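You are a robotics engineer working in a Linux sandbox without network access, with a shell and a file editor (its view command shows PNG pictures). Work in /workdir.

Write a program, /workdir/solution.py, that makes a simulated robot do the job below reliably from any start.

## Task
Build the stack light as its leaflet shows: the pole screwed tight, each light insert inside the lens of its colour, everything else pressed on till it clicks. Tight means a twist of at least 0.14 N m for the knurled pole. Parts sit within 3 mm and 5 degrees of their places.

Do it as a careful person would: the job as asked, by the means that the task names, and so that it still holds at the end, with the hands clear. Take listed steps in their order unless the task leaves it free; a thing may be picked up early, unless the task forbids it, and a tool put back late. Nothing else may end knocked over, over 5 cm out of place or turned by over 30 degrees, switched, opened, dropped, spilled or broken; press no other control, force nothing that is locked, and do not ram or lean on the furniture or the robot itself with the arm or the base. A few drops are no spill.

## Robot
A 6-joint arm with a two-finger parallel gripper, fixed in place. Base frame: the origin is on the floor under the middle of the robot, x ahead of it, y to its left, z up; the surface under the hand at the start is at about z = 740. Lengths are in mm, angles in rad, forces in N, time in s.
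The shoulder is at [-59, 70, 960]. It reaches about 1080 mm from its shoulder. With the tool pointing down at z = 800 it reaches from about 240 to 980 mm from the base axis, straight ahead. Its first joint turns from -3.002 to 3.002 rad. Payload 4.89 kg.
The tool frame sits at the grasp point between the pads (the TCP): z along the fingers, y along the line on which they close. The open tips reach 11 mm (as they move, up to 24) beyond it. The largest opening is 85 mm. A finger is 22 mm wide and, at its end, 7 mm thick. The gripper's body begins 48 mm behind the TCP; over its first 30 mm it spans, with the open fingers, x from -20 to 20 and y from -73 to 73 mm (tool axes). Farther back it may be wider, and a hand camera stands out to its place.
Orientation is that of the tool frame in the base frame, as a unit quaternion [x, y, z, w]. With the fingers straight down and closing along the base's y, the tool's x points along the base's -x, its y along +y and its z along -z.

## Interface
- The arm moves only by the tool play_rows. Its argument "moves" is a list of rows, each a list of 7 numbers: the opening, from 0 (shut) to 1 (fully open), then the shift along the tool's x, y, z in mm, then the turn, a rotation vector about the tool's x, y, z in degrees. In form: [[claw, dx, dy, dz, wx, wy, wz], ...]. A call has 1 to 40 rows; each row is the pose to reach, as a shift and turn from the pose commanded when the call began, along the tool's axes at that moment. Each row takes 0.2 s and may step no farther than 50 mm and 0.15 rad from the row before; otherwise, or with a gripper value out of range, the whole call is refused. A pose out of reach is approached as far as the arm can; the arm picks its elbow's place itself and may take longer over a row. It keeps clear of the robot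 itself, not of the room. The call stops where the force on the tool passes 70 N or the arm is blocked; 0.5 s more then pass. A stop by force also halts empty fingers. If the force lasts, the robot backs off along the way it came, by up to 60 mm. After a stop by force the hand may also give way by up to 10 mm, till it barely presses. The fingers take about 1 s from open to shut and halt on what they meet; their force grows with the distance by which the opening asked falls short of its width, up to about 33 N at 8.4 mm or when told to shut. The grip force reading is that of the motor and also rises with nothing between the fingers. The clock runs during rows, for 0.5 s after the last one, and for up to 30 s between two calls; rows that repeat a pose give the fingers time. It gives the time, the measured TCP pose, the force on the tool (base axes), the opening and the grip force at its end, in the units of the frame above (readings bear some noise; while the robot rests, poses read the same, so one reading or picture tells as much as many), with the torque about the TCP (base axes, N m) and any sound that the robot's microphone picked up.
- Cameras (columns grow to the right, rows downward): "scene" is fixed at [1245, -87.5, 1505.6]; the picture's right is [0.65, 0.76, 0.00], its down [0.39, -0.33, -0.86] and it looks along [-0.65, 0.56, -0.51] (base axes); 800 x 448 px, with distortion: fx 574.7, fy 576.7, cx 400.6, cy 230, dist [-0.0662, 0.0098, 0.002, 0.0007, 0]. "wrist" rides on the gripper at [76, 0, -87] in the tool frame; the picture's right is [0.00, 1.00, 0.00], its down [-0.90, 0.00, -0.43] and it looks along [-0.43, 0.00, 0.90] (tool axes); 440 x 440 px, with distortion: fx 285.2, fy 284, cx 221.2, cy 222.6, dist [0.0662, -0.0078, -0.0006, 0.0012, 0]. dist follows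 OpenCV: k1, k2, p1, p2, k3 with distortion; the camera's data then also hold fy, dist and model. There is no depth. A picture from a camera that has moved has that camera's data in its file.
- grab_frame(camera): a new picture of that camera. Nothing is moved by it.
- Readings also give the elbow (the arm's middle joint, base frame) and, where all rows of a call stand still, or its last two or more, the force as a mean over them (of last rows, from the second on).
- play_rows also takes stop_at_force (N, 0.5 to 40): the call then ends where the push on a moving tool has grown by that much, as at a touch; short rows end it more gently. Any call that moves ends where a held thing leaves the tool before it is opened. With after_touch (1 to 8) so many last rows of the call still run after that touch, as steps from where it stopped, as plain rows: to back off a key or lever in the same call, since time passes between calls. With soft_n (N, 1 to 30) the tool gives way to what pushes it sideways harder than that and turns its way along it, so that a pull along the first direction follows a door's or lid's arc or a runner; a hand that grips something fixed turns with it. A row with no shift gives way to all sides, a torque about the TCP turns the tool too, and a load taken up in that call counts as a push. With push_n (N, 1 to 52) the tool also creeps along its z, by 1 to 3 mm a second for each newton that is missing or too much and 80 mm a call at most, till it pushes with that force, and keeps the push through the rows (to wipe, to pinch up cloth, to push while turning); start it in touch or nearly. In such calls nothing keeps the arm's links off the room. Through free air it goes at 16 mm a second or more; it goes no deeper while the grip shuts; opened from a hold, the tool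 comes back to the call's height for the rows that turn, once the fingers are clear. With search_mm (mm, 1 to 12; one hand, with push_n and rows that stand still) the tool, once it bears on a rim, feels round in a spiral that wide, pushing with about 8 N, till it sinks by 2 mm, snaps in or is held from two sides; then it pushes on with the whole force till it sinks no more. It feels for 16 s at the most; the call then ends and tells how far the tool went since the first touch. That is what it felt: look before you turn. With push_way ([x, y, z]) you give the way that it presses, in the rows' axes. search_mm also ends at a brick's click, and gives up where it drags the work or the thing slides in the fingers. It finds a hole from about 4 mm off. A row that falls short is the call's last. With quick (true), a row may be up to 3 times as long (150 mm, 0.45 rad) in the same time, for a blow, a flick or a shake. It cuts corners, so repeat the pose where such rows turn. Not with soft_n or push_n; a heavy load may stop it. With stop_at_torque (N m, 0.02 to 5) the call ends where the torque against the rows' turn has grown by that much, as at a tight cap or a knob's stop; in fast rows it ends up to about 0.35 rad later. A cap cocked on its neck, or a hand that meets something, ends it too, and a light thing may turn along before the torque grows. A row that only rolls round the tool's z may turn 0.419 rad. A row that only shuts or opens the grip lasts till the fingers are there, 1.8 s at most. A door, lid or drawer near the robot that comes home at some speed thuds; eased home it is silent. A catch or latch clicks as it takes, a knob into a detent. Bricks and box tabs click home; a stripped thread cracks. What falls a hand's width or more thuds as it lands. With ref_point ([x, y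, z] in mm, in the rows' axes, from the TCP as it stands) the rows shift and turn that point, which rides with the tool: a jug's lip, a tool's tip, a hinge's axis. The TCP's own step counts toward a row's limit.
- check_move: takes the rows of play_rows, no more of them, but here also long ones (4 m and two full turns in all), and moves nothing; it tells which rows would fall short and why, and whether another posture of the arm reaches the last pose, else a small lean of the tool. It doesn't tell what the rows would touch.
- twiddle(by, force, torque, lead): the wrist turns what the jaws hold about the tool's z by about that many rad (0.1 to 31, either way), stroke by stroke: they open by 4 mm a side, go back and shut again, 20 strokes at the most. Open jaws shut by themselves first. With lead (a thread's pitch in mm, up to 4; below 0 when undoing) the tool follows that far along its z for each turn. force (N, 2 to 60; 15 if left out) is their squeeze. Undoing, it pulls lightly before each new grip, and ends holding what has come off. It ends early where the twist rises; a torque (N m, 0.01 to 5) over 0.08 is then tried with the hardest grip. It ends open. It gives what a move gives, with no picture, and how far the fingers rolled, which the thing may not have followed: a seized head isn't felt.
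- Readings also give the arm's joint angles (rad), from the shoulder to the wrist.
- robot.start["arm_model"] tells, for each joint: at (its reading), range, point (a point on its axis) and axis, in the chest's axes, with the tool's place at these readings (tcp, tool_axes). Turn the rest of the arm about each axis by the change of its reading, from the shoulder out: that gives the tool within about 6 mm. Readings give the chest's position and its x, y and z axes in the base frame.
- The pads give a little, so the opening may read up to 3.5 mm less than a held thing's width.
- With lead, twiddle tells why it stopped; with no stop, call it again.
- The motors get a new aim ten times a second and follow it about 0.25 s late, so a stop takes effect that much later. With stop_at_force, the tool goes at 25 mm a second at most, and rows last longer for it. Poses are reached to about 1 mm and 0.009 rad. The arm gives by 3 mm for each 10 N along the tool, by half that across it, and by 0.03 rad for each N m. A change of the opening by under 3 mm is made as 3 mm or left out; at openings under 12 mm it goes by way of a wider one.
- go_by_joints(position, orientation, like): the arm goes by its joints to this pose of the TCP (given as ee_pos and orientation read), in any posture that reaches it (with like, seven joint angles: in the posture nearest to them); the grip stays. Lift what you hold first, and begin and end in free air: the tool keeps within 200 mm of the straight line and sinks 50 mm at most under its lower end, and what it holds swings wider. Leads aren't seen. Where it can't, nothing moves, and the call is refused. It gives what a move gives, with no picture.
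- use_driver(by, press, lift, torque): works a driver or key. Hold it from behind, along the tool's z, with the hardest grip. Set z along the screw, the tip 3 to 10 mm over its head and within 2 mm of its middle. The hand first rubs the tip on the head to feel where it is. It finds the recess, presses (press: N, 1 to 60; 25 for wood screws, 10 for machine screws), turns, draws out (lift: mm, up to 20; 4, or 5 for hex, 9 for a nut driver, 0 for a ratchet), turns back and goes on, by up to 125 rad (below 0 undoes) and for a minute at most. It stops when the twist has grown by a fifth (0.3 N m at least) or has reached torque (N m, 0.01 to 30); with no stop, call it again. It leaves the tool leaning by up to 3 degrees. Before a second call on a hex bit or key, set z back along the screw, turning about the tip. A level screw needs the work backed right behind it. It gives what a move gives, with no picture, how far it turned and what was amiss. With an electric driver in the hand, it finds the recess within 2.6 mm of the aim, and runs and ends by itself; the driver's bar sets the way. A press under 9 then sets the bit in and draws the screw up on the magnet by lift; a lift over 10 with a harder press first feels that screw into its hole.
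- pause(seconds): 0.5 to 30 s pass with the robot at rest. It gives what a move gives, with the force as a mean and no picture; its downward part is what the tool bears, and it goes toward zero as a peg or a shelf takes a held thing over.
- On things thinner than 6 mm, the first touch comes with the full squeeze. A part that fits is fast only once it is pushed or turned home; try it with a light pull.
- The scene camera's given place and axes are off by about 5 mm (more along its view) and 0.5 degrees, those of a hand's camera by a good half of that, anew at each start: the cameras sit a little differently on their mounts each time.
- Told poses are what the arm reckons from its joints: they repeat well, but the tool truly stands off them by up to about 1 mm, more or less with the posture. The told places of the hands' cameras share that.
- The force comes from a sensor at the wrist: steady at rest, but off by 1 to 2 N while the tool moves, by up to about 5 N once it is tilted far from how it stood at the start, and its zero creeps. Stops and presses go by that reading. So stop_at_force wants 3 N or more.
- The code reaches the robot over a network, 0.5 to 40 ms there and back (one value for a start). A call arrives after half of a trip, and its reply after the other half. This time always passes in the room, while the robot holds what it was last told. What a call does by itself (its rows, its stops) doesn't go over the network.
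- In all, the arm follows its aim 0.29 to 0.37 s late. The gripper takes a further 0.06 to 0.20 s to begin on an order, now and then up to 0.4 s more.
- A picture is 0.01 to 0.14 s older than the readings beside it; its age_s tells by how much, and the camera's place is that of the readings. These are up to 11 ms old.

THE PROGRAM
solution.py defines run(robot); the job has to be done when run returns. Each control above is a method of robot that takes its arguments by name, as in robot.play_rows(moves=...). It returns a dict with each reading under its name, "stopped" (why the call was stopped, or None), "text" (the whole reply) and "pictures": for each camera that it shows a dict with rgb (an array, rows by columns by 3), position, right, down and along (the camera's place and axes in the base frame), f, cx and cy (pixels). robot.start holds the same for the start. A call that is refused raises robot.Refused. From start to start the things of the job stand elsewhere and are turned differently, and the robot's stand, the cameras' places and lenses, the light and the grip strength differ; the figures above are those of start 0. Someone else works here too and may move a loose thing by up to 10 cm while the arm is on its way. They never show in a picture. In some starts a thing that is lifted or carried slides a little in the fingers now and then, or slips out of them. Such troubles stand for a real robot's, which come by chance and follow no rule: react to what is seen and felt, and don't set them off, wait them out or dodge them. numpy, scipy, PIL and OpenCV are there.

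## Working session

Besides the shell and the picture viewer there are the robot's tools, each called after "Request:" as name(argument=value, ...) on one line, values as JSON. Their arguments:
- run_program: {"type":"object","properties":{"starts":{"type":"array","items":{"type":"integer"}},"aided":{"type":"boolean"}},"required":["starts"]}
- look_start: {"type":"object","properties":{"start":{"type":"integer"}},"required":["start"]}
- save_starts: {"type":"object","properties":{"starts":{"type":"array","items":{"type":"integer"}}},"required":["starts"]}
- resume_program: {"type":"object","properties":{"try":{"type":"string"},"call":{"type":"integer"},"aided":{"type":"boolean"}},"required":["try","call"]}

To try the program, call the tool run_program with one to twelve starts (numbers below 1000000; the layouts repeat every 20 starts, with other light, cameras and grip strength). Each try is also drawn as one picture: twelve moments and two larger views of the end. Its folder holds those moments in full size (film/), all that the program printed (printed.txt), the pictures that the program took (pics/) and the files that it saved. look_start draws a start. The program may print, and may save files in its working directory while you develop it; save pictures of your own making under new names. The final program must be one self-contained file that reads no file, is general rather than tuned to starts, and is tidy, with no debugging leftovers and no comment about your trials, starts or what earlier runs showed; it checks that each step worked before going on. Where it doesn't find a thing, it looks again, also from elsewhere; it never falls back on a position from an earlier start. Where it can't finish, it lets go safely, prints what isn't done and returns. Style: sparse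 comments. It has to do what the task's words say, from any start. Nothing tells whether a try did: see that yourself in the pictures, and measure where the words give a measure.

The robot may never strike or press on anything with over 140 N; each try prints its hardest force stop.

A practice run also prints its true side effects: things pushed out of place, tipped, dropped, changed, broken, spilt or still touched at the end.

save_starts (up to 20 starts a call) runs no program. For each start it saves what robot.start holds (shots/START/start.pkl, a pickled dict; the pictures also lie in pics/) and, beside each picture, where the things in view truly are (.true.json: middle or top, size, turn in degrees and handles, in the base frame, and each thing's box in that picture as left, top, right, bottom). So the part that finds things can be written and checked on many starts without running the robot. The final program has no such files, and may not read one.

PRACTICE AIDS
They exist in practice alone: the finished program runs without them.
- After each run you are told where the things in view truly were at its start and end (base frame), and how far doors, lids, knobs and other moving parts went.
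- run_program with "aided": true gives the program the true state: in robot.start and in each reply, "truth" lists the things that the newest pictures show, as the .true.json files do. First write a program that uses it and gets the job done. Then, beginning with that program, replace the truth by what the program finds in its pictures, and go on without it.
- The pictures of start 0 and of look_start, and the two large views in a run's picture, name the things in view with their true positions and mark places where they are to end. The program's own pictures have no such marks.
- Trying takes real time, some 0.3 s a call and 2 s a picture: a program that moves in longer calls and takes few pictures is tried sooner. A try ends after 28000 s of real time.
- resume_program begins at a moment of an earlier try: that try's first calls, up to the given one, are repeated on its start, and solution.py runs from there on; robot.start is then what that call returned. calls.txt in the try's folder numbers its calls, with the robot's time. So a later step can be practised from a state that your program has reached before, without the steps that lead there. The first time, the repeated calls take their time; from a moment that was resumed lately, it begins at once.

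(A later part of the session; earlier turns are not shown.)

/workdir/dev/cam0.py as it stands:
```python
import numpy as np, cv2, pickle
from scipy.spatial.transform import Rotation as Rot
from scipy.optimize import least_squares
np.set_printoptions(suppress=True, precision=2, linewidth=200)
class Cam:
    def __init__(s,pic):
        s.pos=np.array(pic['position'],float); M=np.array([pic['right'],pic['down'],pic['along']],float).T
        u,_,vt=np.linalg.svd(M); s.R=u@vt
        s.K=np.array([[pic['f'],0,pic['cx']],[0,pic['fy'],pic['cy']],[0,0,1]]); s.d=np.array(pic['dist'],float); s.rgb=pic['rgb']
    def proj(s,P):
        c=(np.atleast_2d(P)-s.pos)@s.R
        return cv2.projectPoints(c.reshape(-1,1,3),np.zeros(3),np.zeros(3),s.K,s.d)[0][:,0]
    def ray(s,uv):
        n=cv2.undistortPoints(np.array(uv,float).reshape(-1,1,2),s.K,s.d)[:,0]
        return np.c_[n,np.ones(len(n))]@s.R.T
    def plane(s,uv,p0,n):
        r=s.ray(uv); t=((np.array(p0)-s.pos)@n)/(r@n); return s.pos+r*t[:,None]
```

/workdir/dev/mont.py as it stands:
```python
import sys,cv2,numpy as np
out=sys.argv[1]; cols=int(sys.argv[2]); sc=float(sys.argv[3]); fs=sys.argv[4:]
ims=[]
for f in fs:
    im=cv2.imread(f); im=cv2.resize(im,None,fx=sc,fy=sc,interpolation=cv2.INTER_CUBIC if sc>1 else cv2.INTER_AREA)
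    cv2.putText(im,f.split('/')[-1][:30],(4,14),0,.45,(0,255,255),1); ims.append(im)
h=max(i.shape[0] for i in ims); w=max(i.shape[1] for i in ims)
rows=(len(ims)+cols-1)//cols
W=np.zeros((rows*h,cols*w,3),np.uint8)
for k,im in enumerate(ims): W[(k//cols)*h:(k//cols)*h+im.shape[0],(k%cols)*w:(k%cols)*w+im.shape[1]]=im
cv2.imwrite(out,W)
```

View /workdir/view/a.png

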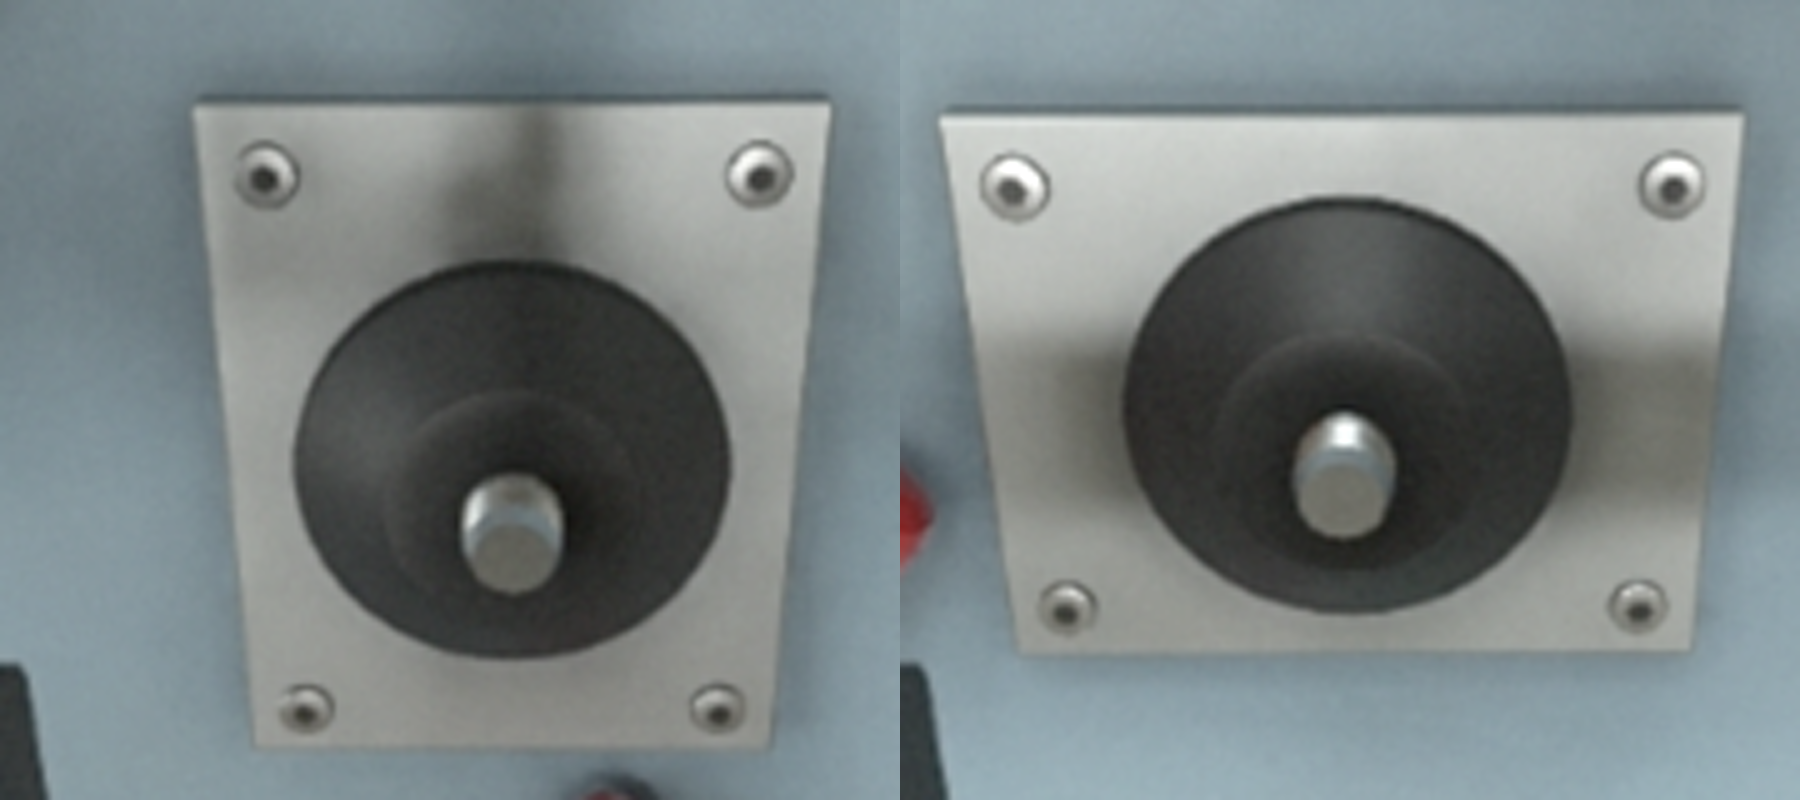

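```bash
cd /workdir; python3 - <<'EOF'
exec(open('dev/cam0.py').read())
S=pickle.load(open('runs/002_start0/shots.pkl','rb'))
for s in S:
    cc=Cam(s['pic']); print((cc.pos-s['p'])@s['R'],np.degrees(Rot.from_matrix(s['R'].T@cc.R).as_euler('xyz')))
def px(x,y): return ((x%900+.5)/5-.5+120,(y+.5)/5-.5+135)
A,B=Cam(S[1]['pic']),Cam(S[2]['pic'])
def tri(a,b):
    M=np.zeros((3,3));v=np.zeros(3)
    for c,p in ((A,a),(B,b)):
        r=c.ray([px(*p)])[0]; r/=np.linalg.norm(r); P=np.eye(3)-np.outer(r,r); M+=P; v+=P@c.pos
    return np.linalg.solve(M,v)
for a,b in [((265,179),(1673,189)),((761,177),(1639,611)),((717,713),(1066,613)),((305,714),(1012,191)),((513,556),(1343,500)),((194,105),(1744,114)),((831,103),(1693,649)),((770,746),(1017,653)),((253,745),(940,117))]:
    print(tri(a,b))
for z in (744,748):print(A.plane([px(294,465),px(732,465),px(513,260),px(513,659)],[0,0,z],[0,0,1]))
print(A.plane([px(390,510),px(638,510),px(513,391)],[0,0,758],[0,0,1]))
print(A.plane([px(462,525),px(565,525),px(513,473)],[0,0,760],[0,0,1]))
EOF
```

```text
[ 77.17  -0.47 -86.05] [-25.46  -0.09  90.01]
[ 77.4  -0.6 -85.8] [-25.5   -0.14  90.02]
[ 76.7    1.13 -85.9 ] [-25.43  -0.08  89.91]
[ 77.49  -0.67 -85.87] [-25.48  -0.12  90.  ]
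[ 77.3   -0.42 -86.  ] [-25.49  -0.09  90.03]
[ 77.26  -0.25 -85.93] [-25.46  -0.07  90.06]
[ 77.47  -0.3  -85.95] [-25.55  -0.11  89.96]
[ 77.34  -0.44 -85.69] [-25.59  -0.09  89.97]
[ 77.53  -0.56 -85.86] [-25.46  -0.1   89.96]
[ 77.35   0.78 -86.13] [-25.41   0.02  90.  ]
[ 76.92   1.13 -86.2 ] [-25.38  -0.07  90.01]
[ 76.97   1.16 -86.05] [-25.47  -0.02  90.  ]
[379.59 594.79 748.56]
[379.43 654.09 748.32]
[457.62 653.83 748.72]
[457.9  594.88 748.64]
[418.44 624.55 771.46]
[371.49 586.6  745.73]
[371.11 661.89 746.08]
[466.09 662.59 745.25]
[465.73 586.6  745.88]
[[420.68 595.35 744.  ]
 [420.62 654.46 744.  ]
 [391.61 624.9  744.  ]
 [452.1  624.97 744.  ]]
[[418.68 596.03 748.  ]
 [418.63 653.77 748.  ]
 [390.29 624.89 748.  ]
 [449.37 624.96 748.  ]]
[[420.05 609.41 758.  ]
 [420.01 640.67 758.  ]
 [403.61 624.9  758.  ]]
[[421.1  618.54 760.  ]
 [421.09 631.43 760.  ]
 [413.78 624.91 760.  ]]
```

```bash
cd /workdir && cat > dev/base1.py <<'EOF'
import numpy as np, cv2, pickle
from scipy.spatial.transform import Rotation as Rot
np.set_printoptions(suppress=True, precision=2, linewidth=200)
Z=np.array([0,0,1.])
def rz(a): return Rot.from_rotvec([0,0,a]).as_matrix()
def ry(a): return Rot.from_rotvec([0,a,0]).as_matrix()
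DOWN=np.diag([-1.,1,-1])
def tool(yaw,tilt=0): return rz(yaw)@DOWN@ry(tilt)
def tip(w): return np.sqrt(57.5**2-(w/2-5.5)**2)-33
KNOWN={'stopped','text','time','ee_pos','orientation','ft_force','wrist_torque','opening','grasp_force','joint angles','elbow',"joints allow a turn about the tool's z of",'chest position','chest axes','truth','pictures'}
class Arm:
    def __init__(s,robot):
        s.r=robot; s.truth={}; s.take(robot.start); s.claw=1.0 if s.o['opening']>60 or s.o['grasp_force']<5 else 0.; s.shots=[]; s.sync()
    def sync(s): s.cp=s.p.copy(); s.cR=s.R.copy()
    def tr(s,o):
        for x in o.get('truth') or []: s.truth[x['name']]=x
    def take(s,o):
        s.o=o; s.p=np.array(o['ee_pos'],float); s.R=Rot.from_quat(o['orientation']).as_matrix(); s.tr(o)
        return o
    def log(s,tag):
        o=s.o
        print(tag,'p',s.p,'e',s.p-s.cp,np.degrees(Rot.from_matrix(s.R@s.cR.T).as_rotvec()).round(1),'t',o['time'],'F',o['ft_force'],'M',o['wrist_torque'],'w',o['opening'],o['grasp_force'],o['stopped'] or '',{k:v for k,v in o.items() if k not in KNOWN} or '')
    def go(s,p,R=None,step=45,turn=.14,tag=None,hold=0,**kw):
        R=s.cR if R is None else R; p=np.array(p,float)
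        d=s.cR.T@(p-s.cp); w=Rot.from_matrix(s.cR.T@R).as_rotvec()
        n=int(max(1,np.ceil(np.linalg.norm(d)/step),np.ceil(np.linalg.norm(w)/turn)))
        rows=[[s.claw,*(d*k/n),*np.degrees(w*k/n)] for k in range(1,n+1)]; rows+=[rows[-1]]*hold
        o=s.take(s.r.play_rows(moves=[[float(x) for x in r] for r in rows],**kw))
        s.cp=p;s.cR=R
        if tag or o['stopped']: s.log(tag)
        if o['stopped'] or 'push_n' in kw: s.sync()
        return o
    def grip(s,w,n=1):
        s.claw=w/85
        o=s.take(s.r.play_rows(moves=[[s.claw,0,0,0,0,0,0]]*n))
        if w==0: s.log('grip')
        return o
    def shot(s,name,cam='wrist'):
        o=s.r.grab_frame(camera=cam); s.tr(o)
        pic=o['pictures'][cam]
        s.shots.append(dict(name=name,pic=pic,p=s.p.copy(),R=s.R.copy(),truth=o.get('truth'),opening=s.o['opening']))
        cv2.imwrite(f'v_{len(s.shots):02d}_{name}.png',pic['rgb'][...,::-1])
        pickle.dump(s.shots,open('shots.pkl','wb'))
        return o
    def tell(s,n):
        t=s.truth[n]; print(n,t['centre'],t['yaw'],t['tilt'],t['foot_top_z']); return t
def lying_grasp(c,ax,R,w,h0=2):
    T=c.copy(); T[2]=740+h0+11*abs(R[2,0])
    u=np.linspace(-40,40,161); q=(c+u[:,None]*ax-T)@R
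    ok=(abs(q[:,0])<=11)&(q[:,2]<=0)&(q[:,2]>-37); print('contact',np.ptp(u[ok]))
    return T-u[ok].mean()*ax-R[:,2]*tip(w)
EOF
cat dev/base1.py > solution.py; cat >> solution.py <<'EOF'
def run(robot):
    a=Arm(robot)
    foot=np.array([370,625,771.])
    for yaw,tilt,d in [(0,0,170),(1.57,0,170),(2.9,0,170),(1.57,.45,260),(-1.2,0,170),(0,.45,150),(0,-.3,200)]:
        R=tool(yaw,tilt); al=R@np.array([-.431,0,.902]); p=foot-[0,0,20]-al*d-R@np.array([76,0,-86.])
        a.go([p[0],p[1],900],R) if abs(np.arctan2(-a.R[1,0],-a.R[0,0])-yaw)<2.5 else (a.go([p[0],p[1],900],tool(.5)),a.go([p[0],p[1],900],R))
        a.go(p,R,tag='cal'); a.shot('cal'); a.go([p[0],p[1],900],R)
    a.shot('s','scene')
    t=a.tell('knurled pole'); c=np.array(t['centre']); y=np.radians(t['yaw']); tl=np.radians(97)
    ax=np.array([np.cos(y)*np.sin(tl),np.sin(y)*np.sin(tl),np.cos(tl)])
    R=tool(y+np.pi); p=lying_grasp(c+4*ax,ax,R,22)
    a.grip(42); a.go(p+[0,0,100],R); a.go(p+[0,0,35]); a.shot('prepole'); a.go(p,step=15,tag='down'); a.grip(0); a.go(p+[0,0,100]); a.shot('held')
    a.take(robot.pause(seconds=.5)); a.log('weight')
    S=np.array([620,400,0.]); y2=np.radians(120); R2=tool(y2); p2=np.array([S[0],S[1],p[2]])
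    a.go(p2+[0,0,100],R2); a.go(p2+[0,0,8]); a.go(p2-[0,0,3],step=3,stop_at_force=4,tag='lay'); a.grip(42); a.go(p2+[0,0,60]); a.shot('laid')
    t=a.tell('knurled pole'); c=np.array(t['centre']); y=np.radians(t['yaw'])
    ax=np.array([np.cos(y)*np.sin(tl),np.sin(y)*np.sin(tl),np.cos(tl)])
    R=tool(y+np.pi,-1.0)
    print(R[:,2],ax)
    R=tool(y,1.0); p=lying_grasp(c+7*ax,ax,R,22)
    a.go(p+[0,0,100],tool(y+1.57)); a.go(p+[0,0,100],R); a.go(p+[0,0,30]); a.shot('steep'); a.go(p,step=10,tag='down'); a.shot('steep_s','scene'); a.grip(0); a.go(p+[0,0,100]); a.shot('held')
    Q=Rot.from_rotvec(np.cross(ax,Z)/np.linalg.norm(np.cross(ax,Z))*np.arccos(ax[2])).as_matrix()
    R3=Q@R; p3=np.array([S[0],S[1],768])+Q@(p-c)
    a.go(p3+[0,0,80],R3); a.go(p3+[0,0,8]); a.shot('stand'); a.go(p3-[0,0,4],step=3,stop_at_force=4,tag='stand'); print(p3); a.shot('stand_s','scene'); a.grip(45); a.go(p3+[0,0,70]); a.shot('stood')
    t=a.tell('knurled pole'); c=np.array(t['centre'])
    R=tool(0); p=np.array([c[0],c[1],740+26+tip(22)])
    a.go(p+[0,0,80],R); a.go(p+[0,0,40]); a.shot('pre'); a.go(p,step=15,tag='down'); a.grip(0); a.go(p+[0,0,80]); a.shot('held')
    p2=np.array([foot[0],foot[1],foot[2]+26+tip(22)])
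    a.go(p2+[0,0,50]); a.go(p2+[0,0,8],tag='above'); a.shot('above'); print(p2)
    a.go(p2-[0,0,15],step=2,stop_at_force=5,tag='touch'); a.shot('touch')
    o=a.go(a.cp,hold=3,push_n=8,search_mm=3,tag='search'); print(o['text'])
    for k in range(3):
        o=a.take(robot.twiddle(by=20,force=20,torque=0.2,lead=1.5)); a.log('tw'); print(o['text'][-400:]); a.sync()
        a.shot('tw'); a.tell('knurled pole')
EOF
```

```text
(no output)
```

Request:
run_program(starts=[1], aided=true)

```text
start 1: the program ran to its end; ended at 205 s after 81 calls; force stops 0; side effects: none; picture: runs/004_start1/film.png
truly, at the start (base frame, mm): knurled pole middle [549.0, 677.0, 754.0], turned -150.0 degrees; black terminal base middle [463.0, 584.0, 761.0], turned 120.0 degrees; green light insert middle [201.0, 599.0, 749.0], turned 37.0 degrees; green lens middle [334.0, 506.0, 766.0], turned -149.0 degrees; orange light insert middle [536.0, 521.0, 749.0], turned 138.0 degrees; orange lens middle [466.0, 671.0, 766.0], turned 95.0 degrees; red light insert middle [219.0, 681.0, 749.0], turned 105.0 degrees; red lens middle [368.0, 756.0, 766.0], turned 143.0 degrees; black top cover middle [317.0, 432.0, 748.0], turned 8.0 degrees; black thumb nut middle [12.0, 595.0, 747.0], turned -90.0 degrees; brass cup holder middle [-50.0, 565.0, 763.0], turned -90.0 degrees; brass cup holder middle [-50.0, 620.0, 763.0], turned -90.0 degrees; red suction cup middle [-40.0, 675.0, 755.0], turned -90.0 degrees; brass cup holder middle [-110.0, 565.0, 763.0], turned -90.0 degrees; brass cup holder middle [-110.0, 620.0, 763.0], turned -90.0 degrees; red suction cup middle [-105.0, 675.0, 755.0], turned -90.0 degrees
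truly, at the end (base frame, mm): knurled pole middle [370.0, 625.0, 788.0], turned -138.0 degrees; black terminal base middle [463.0, 584.0, 761.0], turned 120.0 degrees; green light insert middle [201.0, 599.0, 749.0], turned 37.0 degrees; green lens middle [334.0, 506.0, 766.0], turned -149.0 degrees; orange light insert middle [536.0, 521.0, 749.0], turned 138.0 degrees; orange lens middle [466.0, 671.0, 766.0], turned 95.0 degrees; red light insert middle [219.0, 681.0, 749.0], turned 105.0 degrees; red lens middle [368.0, 756.0, 766.0], turned 143.0 degrees; black top cover middle [317.0, 432.0, 748.0], turned 8.0 degrees; stack light leaflet middle [370.0, 934.0, 873.0], turned 0.0 degrees; black thumb nut middle [12.0, 595.0, 747.0], turned -90.0 degrees; red suction cup middle [-40.0, 675.0, 755.0], turned -90.0 degrees; brass cup holder middle [-50.0, 620.0, 763.0], turned -90.0 degrees; brass cup holder middle [-50.0, 565.0, 763.0], turned -90.0 degrees
e: [1.5, -4.2, 3.3]
mean force: [0.42, 0.32, 6.31]
wrist_torque: [0.17, -0.17, 0.02]
opening: 22.0
grasp_force: 33.8
joint angles: [0.916, 0.686, 0.0, 1.518, 2.203, 1.569, 0.963]
elbow: [218.1, 217.8, 1288.9]
joints allow a turn about the tool's z of: [2.094, -4.014]
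the tool went since the first touch: [-0.1, -0.1, -0.9]
chest position: [0.0, -0.3, 959.9]
chest axes: [[1.0, 0.0, 0.0], [0.0, 1.0, 0.0002], [0.0, -0.0002, 1.0]]
tw p [370.3 625.1 810.8] e [-0.2  0.3 -4.1] [  -0.5    0.2 -100.4] t 169.0 F [0.2, 0.3, 0.2] M [-0.01, 0.04, -0.01] w 32.4 0.0  {'mean force': [0.41, 0.05, -0.03], 'fingers rolled': 17.453, 'strokes': 7}
 810.8]
orientation: [0.784, 0.621, -0.003, -0.002]
ft_force: [0.2, 0.3, 0.2]
mean force: [0.41, 0.05, -0.03]
wrist_torque: [-0.01, 0.04, -0.01]
opening: 32.4
grasp_force: 0.0
joint angles: [0.915, 0.691, 0.0, 1.518, 2.208, 1.566, 2.716]
elbow: [219.8, 218.9, 1286.9]
chest position: [0.0, -0.1, 959.9]
chest axes: [[1.0, 0.0, 0.0], [0.0, 1.0, 0.0], [0.0, 0.0, 1.0]]
fingers rolled: 17.453
strokes: 7
knurled pole [370.0, 625.0, 788.0] -63.0 0 [760.0, 816.0]
tw p [370.1 624.9 810.8] e [-0.2 -0.2  0. ] [ 0.7  0.3 87. ] t 192.3 F [0.1, 0.2, -0.8] M [0.01, 0.0, -0.02] w 32.4 0.1 the twist at the wrist rose to the torque asked for {'mean force': [0.02, 0.22, -0.68], 'fingers rolled': 1.396, 'strokes': 3}
e: [0.1, 0.2, -0.8]
mean force: [0.02, 0.22, -0.68]
wrist_torque: [0.01, 0.0, -0.02]
opening: 32.4
grasp_force: 0.1
joint angles: [0.915, 0.693, 0.0, 1.515, 2.201, 1.564, 1.197]
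elbow: [219.8, 218.9, 1286.9]
chest position: [0.0, -0.1, 959.9]
chest axes: [[1.0, 0.0, 0.0], [0.0, 1.0, 0.0], [0.0, 0.0, 1.0]]
fingers rolled: 1.396
strokes: 3
stopped: the twist at the wrist rose to the torque asked for
knurled pole [370.0, 625.0, 788.0] -133.0 0 [760.0, 816.0]
tw p [370.1 624.9 810.9] e [0.  0.  0.1] [ 0.   0.1 -2.5] t 204.6 F [0.1, 0.1, 0.3] M [-0.01, 0.02, 0.0] w 32.4 0.0 the twist at the wrist rose to the torque asked for {'mean force': [-0.12, 0.4, 0.03], 'fingers rolled': 0.0, 'strokes': 2}
force: [0.1, 0.1, 0.3]
mean force: [-0.12, 0.4, 0.03]
wrist_torque: [-0.01, 0.02, 0.0]
opening: 32.4
grasp_force: 0.0
joint angles: [0.915, 0.693, 0.0, 1.517, 2.201, 1.564, 1.243]
elbow: [219.8, 218.9, 1286.9]
chest position: [0.0, -0.1, 959.9]
chest axes: [[1.0, 0.0, 0.0], [0.0, 1.0, 0.0], [0.0, 0.0, 1.0]]
fingers rolled: 0.0
strokes: 2
stopped: the twist at the wrist rose to the torque asked for
knurled pole [370.0, 625.0, 788.0] -138.0 0 [760.0, 816.0]
```

```bash
cd /workdir; grep -v "^[a-z_ ']*: " runs/004_start1/printed.txt | grep -v "^tw\|^ \|^joints" | cut -c1-230 | head -42; python3 dev/mont.py view/a.png 4 1 $(ls runs/004_start1/v_* | grep -v "_cal\|_s.png" | head -12); python3 - <<'EOF'
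import cv2,glob,numpy as np
fs=sorted(glob.glob('runs/004_start1/v_*_s.png'))
print(fs)
cv2.imwrite('view/b.png',np.hstack([cv2.imread(f) for f in fs[1:]]))
EOF
```

```text
cal p [372.8 625.  817.9] e [ 0.07  0.   -0.44] [-0.1  0.1  0. ] t 3.2 F [0.3, -0.5, -0.2] M [0.12, 0.04, -0.01] w 85.1 0.0  
cal p [370.5 627.9 818.2] e [ 0.5   0.17 -0.14] [ 0.   0.2 -0. ] t 8.5 F [-0.5, 0.3, -0.3] M [-0.02, -0.1, -0.01] w 85.1 0.1  
cal p [366.9 625.6 818.6] e [-0.45 -0.05  0.26] [-0.2  0.1 -0.1] t 13.3 F [0.3, 0.6, 0.3] M [-0.06, 0.04, -0.01] w 85.1 0.1  
cal p [369.4 656.7 900. ] e [-0.63 -0.43 -0.42] [-0.1 -0.2  0.3] t 18.0 F [0.0, -0.2, -0.4] M [0.06, -0.02, -0.02] w 85.1 0.1  
cal p [370.4 622.7 818.4] e [-0.59  0.24  0.06] [0.2 0.  0.1] t 25.8 F [-0.1, 0.0, -0.4] M [0.06, -0.02, 0.02] w 85.1 0.0  
cal p [401.5 625.  790.7] e [-0.16  0.    0.24] [ 0.1 -0.1  0.1] t 30.9 F [0.1, -0.3, -1.3] M [0.03, 0.1, 0.0] w 85.1 0.1  
cal p [332.3 625.2 838.3] e [-0.06  0.2   0.13] [-0.1 -0.1  0.1] t 35.4 F [-0.8, 0.4, 1.4] M [0.0, -0.07, -0.02] w 85.1 0.1  
knurled pole [549.0, 677.0, 754.0] -150.0 97 [735.0, 774.0]
contact 22.0
down p [545.1 674.6 766.6] e [-0.46 -0.41  0.36] [-0.3  0.1 -0.3] t 42.4 F [-0.3, 0.1, -0.1] M [0.03, -0.03, 0.0] w 42.5 0.0  
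grip p [545.1 674.6 766.7] e [-0.46 -0.41  0.46] [-0.2 -0.1  0.1] t 43.9 F [0.0, -0.1, -0.1] M [0.05, -0.01, -0.01] w 22.0 34.0  {'mean force': [-0.23, -0.08, -0.16]}
weight p [545.2 674.8 865.9] e [-0.36 -0.21 -0.34] [-0.2 -0.1  0.1] t 46.2 F [0.0, -0.2, -0.5] M [0.03, -0.02, -0.03] w 22.0 34.1  {'mean force': [0.13, -0.27, -0.6]}
lay p [620.4 399.8 766.4] e [ 0.4  -0.2   3.16] [ 0.2  0.  -0. ] t 52.1 F [0.7, 0.3, 0.7] M [-0.01, 0.08, 0.0] w 21.6 34.1 stopped in row 4: the force on the tool changed by as much as was asked; the commanded pose now lies on the
knurled pole [620.0, 405.0, 754.0] -10.0 97 [733.0, 776.0]
[-0.83  0.15 -0.54] [ 0.98 -0.17 -0.12]
contact 20.5
down p [637.  401.9 765.1] e [-0.89  0.05 -0.38] [-0.2 -0.  -0.2] t 62.0 F [0.5, -1.5, -2.9] M [0.11, 0.44, -0.12] w 41.9 0.0  
grip p [637.  401.9 765.3] e [-0.89  0.05 -0.18] [-0.2 -0.  -0.2] t 63.8 F [0.6, -2.4, -2.9] M [0.15, 0.44, -0.21] w 22.0 34.0  {'mean force': [0.52, -2.02, -2.68]}
stand p [605.6 402.8 789.3] e [-1.    0.44  8.67] [ 0.  -0.1  0.1] t 71.0 F [-1.1, -0.1, 2.8] M [0.13, 0.06, 0.02] w 21.6 33.7 stopped in row 4: the force on the tool changed by as much as was asked; the commanded pose now lies on
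[606.6  402.36 784.63]
knurled pole [620.0, 400.0, 768.0] -143.0 0 [740.0, 796.0]
down p [620.  399.6 790.5] e [ 0.   -0.4   0.26] [-0.3 -0.1 -0.2] t 77.6 F [0.4, 0.0, 0.2] M [0.04, 0.07, -0.02] w 45.5 0.1  
grip p [620.  399.6 790.7] e [ 0.   -0.4   0.46] [-0.3 -0.1 -0.2] t 79.0 F [-0.3, 0.3, 0.2] M [0.02, 0.0, -0.02] w 22.0 33.4  {'mean force': [0.04, 0.11, 0.32]}
above p [370.7 625.  828.6] e [ 0.7   0.   -0.64] [-0.1  0.1 -0.2] t 85.1 F [0.4, -0.5, -0.4] M [0.08, 0.03, -0.03] w 22.0 33.7  
[370.   625.   821.24]
touch p [371.2 625.8 821.1] e [ 1.2   0.8  14.86] [-0.2  0.1 -0.2] t 87.1 F [0.3, -0.3, -0.6] M [0.06, 0.03, -0.01] w 22.0 33.9 stopped in row 7: the force on the tool changed by as much as was asked; the commanded pose now lies o
search p [370.5 624.8 814.9] e [-0.7 -1.  -6.2] [ 0.2 -0.  -2.6] t 104.9 F [1.5, -4.2, 3.3] M [0.17, -0.17, 0.02] w 22.0 33.8  {'mean force': [0.42, 0.32, 6.31], 'the tool went since the first touch': [-0.1, -0.1, -0.9]}
knurled pole [370.0, 625.0, 788.0] -63.0 0 [760.0, 816.0]
knurled pole [370.0, 625.0, 788.0] -133.0 0 [760.0, 816.0]
knurled pole [370.0, 625.0, 788.0] -138.0 0 [760.0, 816.0]
['runs/004_start1/v_08_s.png', 'runs/004_start1/v_13_steep_s.png', 'runs/004_start1/v_16_stand_s.png']
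```

View /workdir/view/a.png

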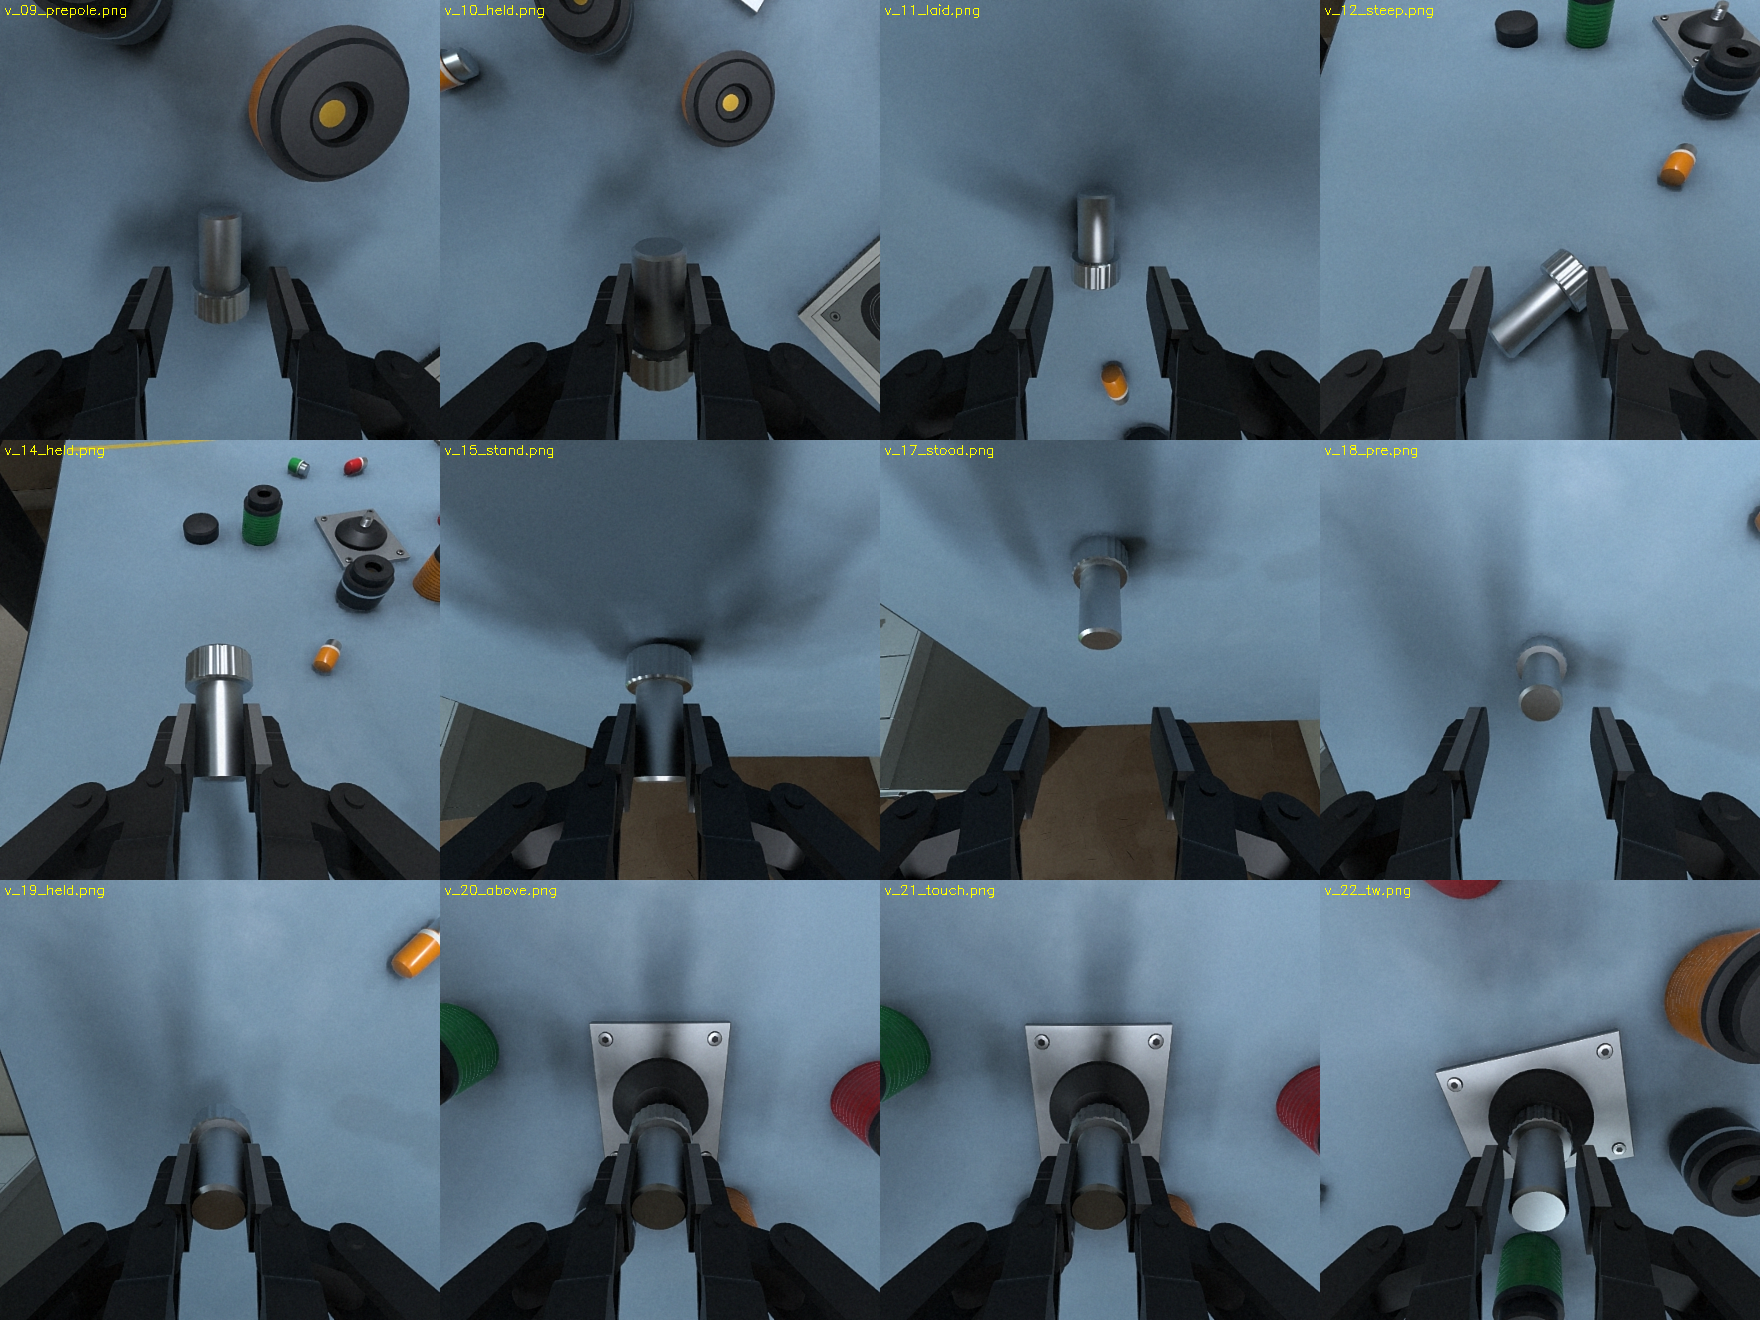

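View /workdir/view/b.png

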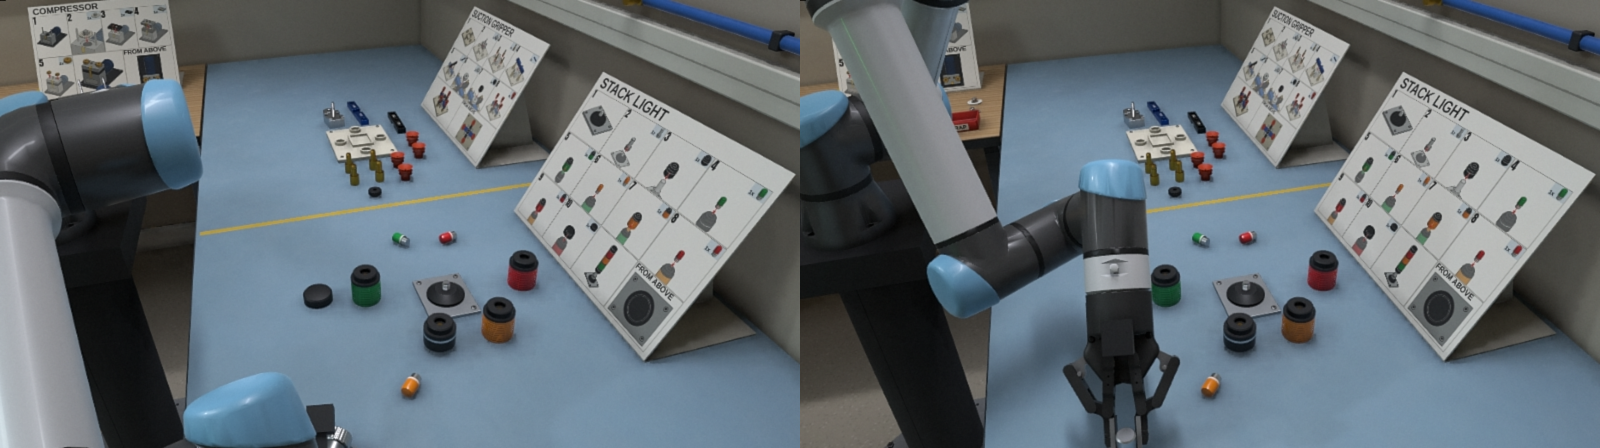

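```bash
cd /workdir; tail -3 runs/004_start1/calls.txt | cut -c1-200; grep "^lay" runs/004_start1/printed.txt | cut -c130-; cat dev/base1.py > solution.py; cat >> solution.py <<'EOF'
def mount(a,n,w,gz,seat,yaw,off=(0,0),push=30):
    t=a.tell(n); c=np.array(t['centre']); R=tool(yaw); p=np.array([c[0],c[1],740+gz+tip(w)])
    a.go([a.cp[0],a.cp[1],1000]); a.go([c[0],c[1],1000],R); a.grip(min(85,w+24)); a.go(p+[0,0,50]); a.shot('pre'); a.go(p,step=15); a.grip(0); a.go([c[0],c[1],1000]); a.shot('held')
    p2=np.array([370+off[0],625+off[1],seat+gz+tip(w)])
    a.go([p2[0],p2[1],max(1000,p2[2]+50)]); a.go(p2+[0,0,8]); a.shot('above'); print('rim at',p2)
    a.go(p2-[0,0,30],step=2,stop_at_force=5,tag='touch'); print('depth',p2[2]-a.p[2])
    for f in (5,10,15,20,30):
        a.go(a.cp,hold=3,push_n=f,tag='push%d'%f); print('depth',p2[2]-a.p[2])
    a.shot('in')
    a.go(a.cp+[0,0,6],step=1,tag='back'); a.shot('back'); a.tell(n)
    a.grip(min(85,w+20)); a.go(a.cp+[0,0,60]); a.shot('done'); a.tell(n)
def run(robot):
    a=Arm(robot); a.claw=.4
    a.go(a.cp+[0,0,150]); a.go([370,560,1000],tool(0.3)); a.shot('x'); a.shot('s','scene')
    mount(a,'black terminal base',46,6,816,0.9)
    t=a.tell('green light insert'); c=np.array(t['centre']); y=np.radians(37); ax=-np.array([np.cos(y),np.sin(y),0])
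    R=tool(y+np.pi,1.0); p=lying_grasp(c+6*ax,ax,R,18,1.5)
    a.go([c[0],c[1],950],tool(2.3)); a.go([c[0],c[1],950],tool(y+np.pi)); a.grip(40)
    a.go(p+[0,0,160],R); a.go(p+[0,0,30]); a.shot('steep'); a.go(p,step=10,tag='down'); a.grip(0); a.go(p+[0,0,100]); a.shot('held')
    Q=Rot.from_rotvec(np.cross(ax,Z)*np.pi/2).as_matrix()
    R3=Q@R; p3=np.array([190,560,756])+Q@(p-c)
    a.go(p3+[0,0,80],R3); a.go(p3+[0,0,8]); a.shot('stand'); a.go(p3-[0,0,4],step=3,stop_at_force=3,tag='stand'); print(p3); a.grip(40); a.go(p3+[0,0,70]); a.shot('stood')
    a.go(p3+[0,0,120],tool(2.3))
    top=a.tell('black terminal base')['foot_top_z'][1]
    mount(a,'green light insert',18,14,top,0.9,off=(1,0))
    mount(a,'green lens',46,10,top,0.9,off=(0,1.5))
    mount(a,'black top cover',46,3,a.tell('green lens')['foot_top_z'][1],0.9,off=(1.5,0))
EOF
```

```text
79 192.3 s grab_frame
80 204.6 s twiddle
81 204.7 s grab_frame
d in row 4: the force on the tool changed by as much as was asked; the commanded pose now lies on the row's line, as far along as the tool got {'stopped in row 4': "the force on the tool changed by as much as was asked; the commanded pose now lies on the row's line, as far along as the tool got"}
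```

Request:
resume_program(try="004_start1", call=81, aided=true)

```text
start 1: the program ran to its end; ended at 351 s after 118 calls; force stops 0; side effects: none; picture: runs/005_start1/film.png
truly, at the start (base frame, mm): knurled pole middle [549.0, 677.0, 754.0], turned -150.0 degrees; black terminal base middle [463.0, 584.0, 761.0], turned 120.0 degrees; green light insert middle [201.0, 599.0, 749.0], turned 37.0 degrees; green lens middle [334.0, 506.0, 766.0], turned -149.0 degrees; orange light insert middle [536.0, 521.0, 749.0], turned 138.0 degrees; orange lens middle [466.0, 671.0, 766.0], turned 95.0 degrees; red light insert middle [219.0, 681.0, 749.0], turned 105.0 degrees; red lens middle [368.0, 756.0, 766.0], turned 143.0 degrees; black top cover middle [317.0, 432.0, 748.0], turned 8.0 degrees; black thumb nut middle [12.0, 595.0, 747.0], turned -90.0 degrees; brass cup holder middle [-50.0, 565.0, 763.0], turned -90.0 degrees; brass cup holder middle [-50.0, 620.0, 763.0], turned -90.0 degrees; red suction cup middle [-40.0, 675.0, 755.0], turned -90.0 degrees; brass cup holder middle [-110.0, 565.0, 763.0], turned -90.0 degrees; brass cup holder middle [-110.0, 620.0, 763.0], turned -90.0 degrees; red suction cup middle [-105.0, 675.0, 755.0], turned -90.0 degrees
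truly, at the end (base frame, mm): knurled pole middle [370.0, 625.0, 788.0], turned -138.0 degrees; black terminal base middle [370.0, 625.0, 825.0], turned 120.0 degrees; green lens middle [370.0, 625.0, 862.0], turned -148.0 degrees; orange light insert middle [536.0, 521.0, 749.0], turned 138.0 degrees; orange lens middle [466.0, 671.0, 766.0], turned 95.0 degrees; red light insert middle [219.0, 681.0, 749.0], turned 105.0 degrees; red lens middle [368.0, 756.0, 766.0], turned 143.0 degrees; black top cover middle [371.0, 625.0, 887.0], turned 8.0 degrees; stack light leaflet middle [370.0, 934.0, 873.0], turned 0.0 degrees; black thumb nut middle [12.0, 595.0, 747.0], turned -90.0 degrees
 [-0.01, 0.0, -0.03] w 46.1 28.8  {'mean force': [-3.98, -7.36, 18.04]}
depth 16.17225575051657
push30 p [370.4 625.3 855.9] e [ 0.   0.  -5.7] [-0.2  0.2 -0.2] t 316.9 F [-5.5, -9.2, 27.2] M [-0.2, 0.08, -0.04] w 46.1 29.8  {'mean force': [-4.63, -8.36, 22.64], 'heard': 'snap'}
depth 21.872255750516615
back p [370.5 625.3 855.9] e [ 0.1  0.  -6. ] [0. 0. 0.] t 319.0 F [-3.9, -7.2, 17.2] M [-0.09, 0.03, -0.05] w 46.1 28.8  
green lens [370.0, 625.0, 862.0] -148.0 0 [836.0, 888.0]
green lens [370.0, 625.0, 862.0] -148.0 0 [836.0, 888.0]
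green lens [370.0, 625.0, 862.0] -148.0 0 [836.0, 888.0]
black top cover [317.0, 432.0, 748.0] 8.0 0 [740.0, 757.0]
grip p [317.9 433.2 761.6] e [ 0.9   1.2  -3.17] [ 0.  -0.1  0. ] t 331.7 F [-3.5, -1.6, 26.6] M [-0.12, 0.16, -0.08] w 46.1 32.6  {'mean force': [-2.81, -1.64, 23.82]}
rim at [371.5  625.   912.77]
touch p [371.5 626.2 899.9] e [ 0.    1.2  17.13] [0. 0. 0.] t 338.4 F [0.1, 0.0, 0.1] M [0.04, 0.04, -0.03] w 46.1 31.6 stopped in row 6: the force on the tool changed by as much as was asked; the commanded pose now lies on the row's line, as far along as the tool got {'stopped in row 6': "the force on the tool changed by as much as was asked; the commanded pose now lies on the row's line, as far along as the tool got"}
depth 12.872255750516615
push5 p [371.7 626.2 899.8] e [ 0.2  0.  -0.1] [-0.   0.1 -0. ] t 339.9 F [-2.0, -0.4, 4.5] M [0.05, 0.15, -0.04] w 46.1 32.8  {'mean force': [-1.31, -0.59, 4.51]}
depth 12.972255750516638
push10 p [371.6 626.3 899.8] e [-0.1  0.1  0. ] [ 0.  -0.1  0. ] t 341.3 F [-1.0, -1.8, 10.3] M [0.0, 0.14, -0.04] w 46.1 32.1  {'mean force': [-1.25, -1.36, 8.94]}
depth 12.972255750516638
push15 p [371.8 626.3 899.8] e [0.2 0.  0. ] [ 0.1  0.  -0. ] t 342.8 F [-3.8, -1.9, 14.3] M [-0.08, 0.15, -0.04] w 46.1 32.2  {'mean force': [-3.15, -1.99, 13.73]}
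depth 12.972255750516638
push20 p [371.6 626.4 899.8] e [-0.2  0.1  0. ] [-0.1 -0.2 -0. ] t 344.3 F [-2.8, -3.6, 20.2] M [-0.08, 0.12, -0.04] w 46.1 32.5  {'mean force': [-2.53, -3.32, 19.09]}
depth 12.972255750516638
push30 p [371.6 626.5 898.8] e [ 0.   0.1 -1. ] [0.5 0.1 0. ] t 345.8 F [-3.1, -2.5, 29.8] M [-0.01, 0.18, -0.04] w 46.1 33.0  {'mean force': [-3.27, -3.0, 26.8]}
depth 13.972255750516638
back p [371.7 626.3 898.8] e [ 0.1 -0.2 -6. ] [0.1 0.  0. ] t 347.7 F [-3.7, -0.7, 18.1] M [0.16, 0.12, -0.03] w 46.1 32.2  
black top cover [371.0, 625.0, 887.0] 8.0 0 [878.0, 895.0]
black top cover [371.0, 625.0, 887.0] 8.0 0 [878.0, 895.0]
```

```bash
cd /workdir; python3 - <<'EOF'
import re
L=open('runs/005_start1/printed.txt').read().split('\n')
for l in L[:62]:
    l=re.sub(r"stopped in row.*?got","STOP",l); l=re.sub(r"\{'STOP\"\}","",l); l=re.sub(r" e \[.*?\] \[.*?\] t \S+","",l); l=re.sub(r"M \[.*?\]","",l); l=re.sub(r"'mean force': \[.*?\]","",l)
    if l.startswith('depth'): print('   ',l[:11],end='')
    else: print('\n'+l[:170],end='')
EOF
python3 dev/mont.py view/a.png 6 0.72 $(ls runs/005_start1/v_* | grep -v "_s.png\|_x.png\|back")
```

```text
black terminal base [463.0, 584.0, 761.0] 120.0 0 [740.0, 782.0]
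grip p [462.5 583.6 768.1] F [0.6, 0.5, 0.0]  w 45.5 34.1  {}
rim at [370.   625.   843.77]
touch p [369.8 624.9 841.3] F [0.9, 0.5, -1.0]  w 45.5 33.2 STOP     depth 2.472
push5 p [369.8 624.9 833.5] F [0.6, -0.2, 0.6]  w 45.5 33.3  {}    depth 10.27
push10 p [369.9 624.9 833.3] F [-0.8, -2.2, 10.4]  w 45.5 32.7  {}    depth 10.47
push15 p [369.9 624.9 833.2] F [-1.4, -3.4, 14.5]  w 45.5 33.6  {}    depth 10.57
push20 p [369.9 624.9 833.1] F [-2.7, -4.2, 18.8]  w 45.5 33.5  {}    depth 10.67
push30 p [369.9 624.5 832.3] F [-3.9, -6.4, 29.5]  w 45.5 33.3  {, 'heard': 'snap'}    depth 11.47
back p [369.9 624.5 832.3] F [-2.3, -3.7, 16.8]  w 45.5 33.0  
black terminal base [370.0, 625.0, 825.0] 120.0 0 [804.0, 846.0]
black terminal base [370.0, 625.0, 825.0] 120.0 0 [804.0, 846.0]
green light insert [201.0, 599.0, 749.0] 37.0 90 [740.0, 758.0]
contact 16.0
down p [186.9 588.6 760.7] F [-1.5, -2.3, 30.5]  w 41.2 2.2  
grip p [186.6 587.1 761.9] F [-1.9, -7.1, 32.6]  w 18.0 33.6  {, 'the forearm leant on something, up to 16 N': ''}
stand p [202.1 570.  773.7] F [1.0, -0.2, 1.3]  w 18.0 34.0 STOP 
[201.93 568.99 773.03]
black terminal base [370.0, 625.0, 825.0] 120.0 0 [804.0, 846.0]
green light insert [191.0, 562.0, 756.0] 39.0 0 [740.0, 772.0]
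grip p [190.5 561.3 777.6] F [0.2, 0.8, 0.3]  w 17.6 33.8  {}
rim at [371.   625.   884.39]
touch p [369.9 624.  881.3] F [-0.1, 0.7, -0.4]  w 17.6 33.7 STOP     depth 3.093
push5 p [370.3 623.9 877. ] F [-0.8, 0.3, 2.3]  w 17.6 34.1  {}    depth 7.393
push10 p [370.2 623.8 876.8] F [-1.2, 0.6, 9.3]  w 17.6 34.4  {}    depth 7.593
push15 p [369.7 624.1 875.9] F [-3.2, -1.5, 12.9]  w 17.6 33.3  {, 'heard': 'snap'}    depth 8.493
push20 p [369.8 624.1 875.9] F [-5.7, -2.8, 20.6]  w 17.6 34.2  {}    depth 8.493
push30 p [369.7 624.1 875.8] F [-7.1, -5.1, 30.7]  w 17.6 33.5  {}    depth 8.593
back p [369.8 624.1 875.8] F [-5.6, -2.7, 18.7]  w 17.6 33.5  
green light insert [370.0, 625.0, 854.0] 40.0 0 [838.0, 870.0]
green light insert [370.0, 625.0, 854.0] 40.0 0 [838.0, 870.0]
green lens [334.0, 506.0, 766.0] -149.0 0 [740.0, 792.0]
grip p [335.  505.1 761.6] F [-1.0, -1.4, 10.3]  w 46.1 29.0  {}
rim at [370.   626.5  877.77]
touch p [370.7 625.9 866.5] F [0.0, -0.3, 0.3]  w 46.1 29.0 STOP     depth 11.27
push5 p [370.6 625.6 866. ] F [-1.2, -1.6, 5.6]  w 46.1 28.7  {}    depth 11.77
push10 p [370.3 625.2 864.9] F [-2.1, -4.0, 9.0]  w 46.1 28.5  {}    depth 12.87
push15 p [370.4 625.2 861.6] F [-2.6, -4.2, 11.7]  w 46.1 28.4  {}    depth 16.17
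push20 p [370.4 625.3 861.6] F [-3.9, -7.5, 18.8]  w 46.1 28.8  {}    depth 16.17
push30 p [370.4 625.3 855.9] F [-5.5, -9.2, 27.2]  w 46.1 29.8  {, 'heard': 'snap'}    depth 21.87
back p [370.5 625.3 855.9] F [-3.9, -7.2, 17.2]  w 46.1 28.8  
green lens [370.0, 625.0, 862.0] -148.0 0 [836.0, 888.0]
green lens [370.0, 625.0, 862.0] -148.0 0 [836.0, 888.0]
green lens [370.0, 625.0, 862.0] -148.0 0 [836.0, 888.0]
```

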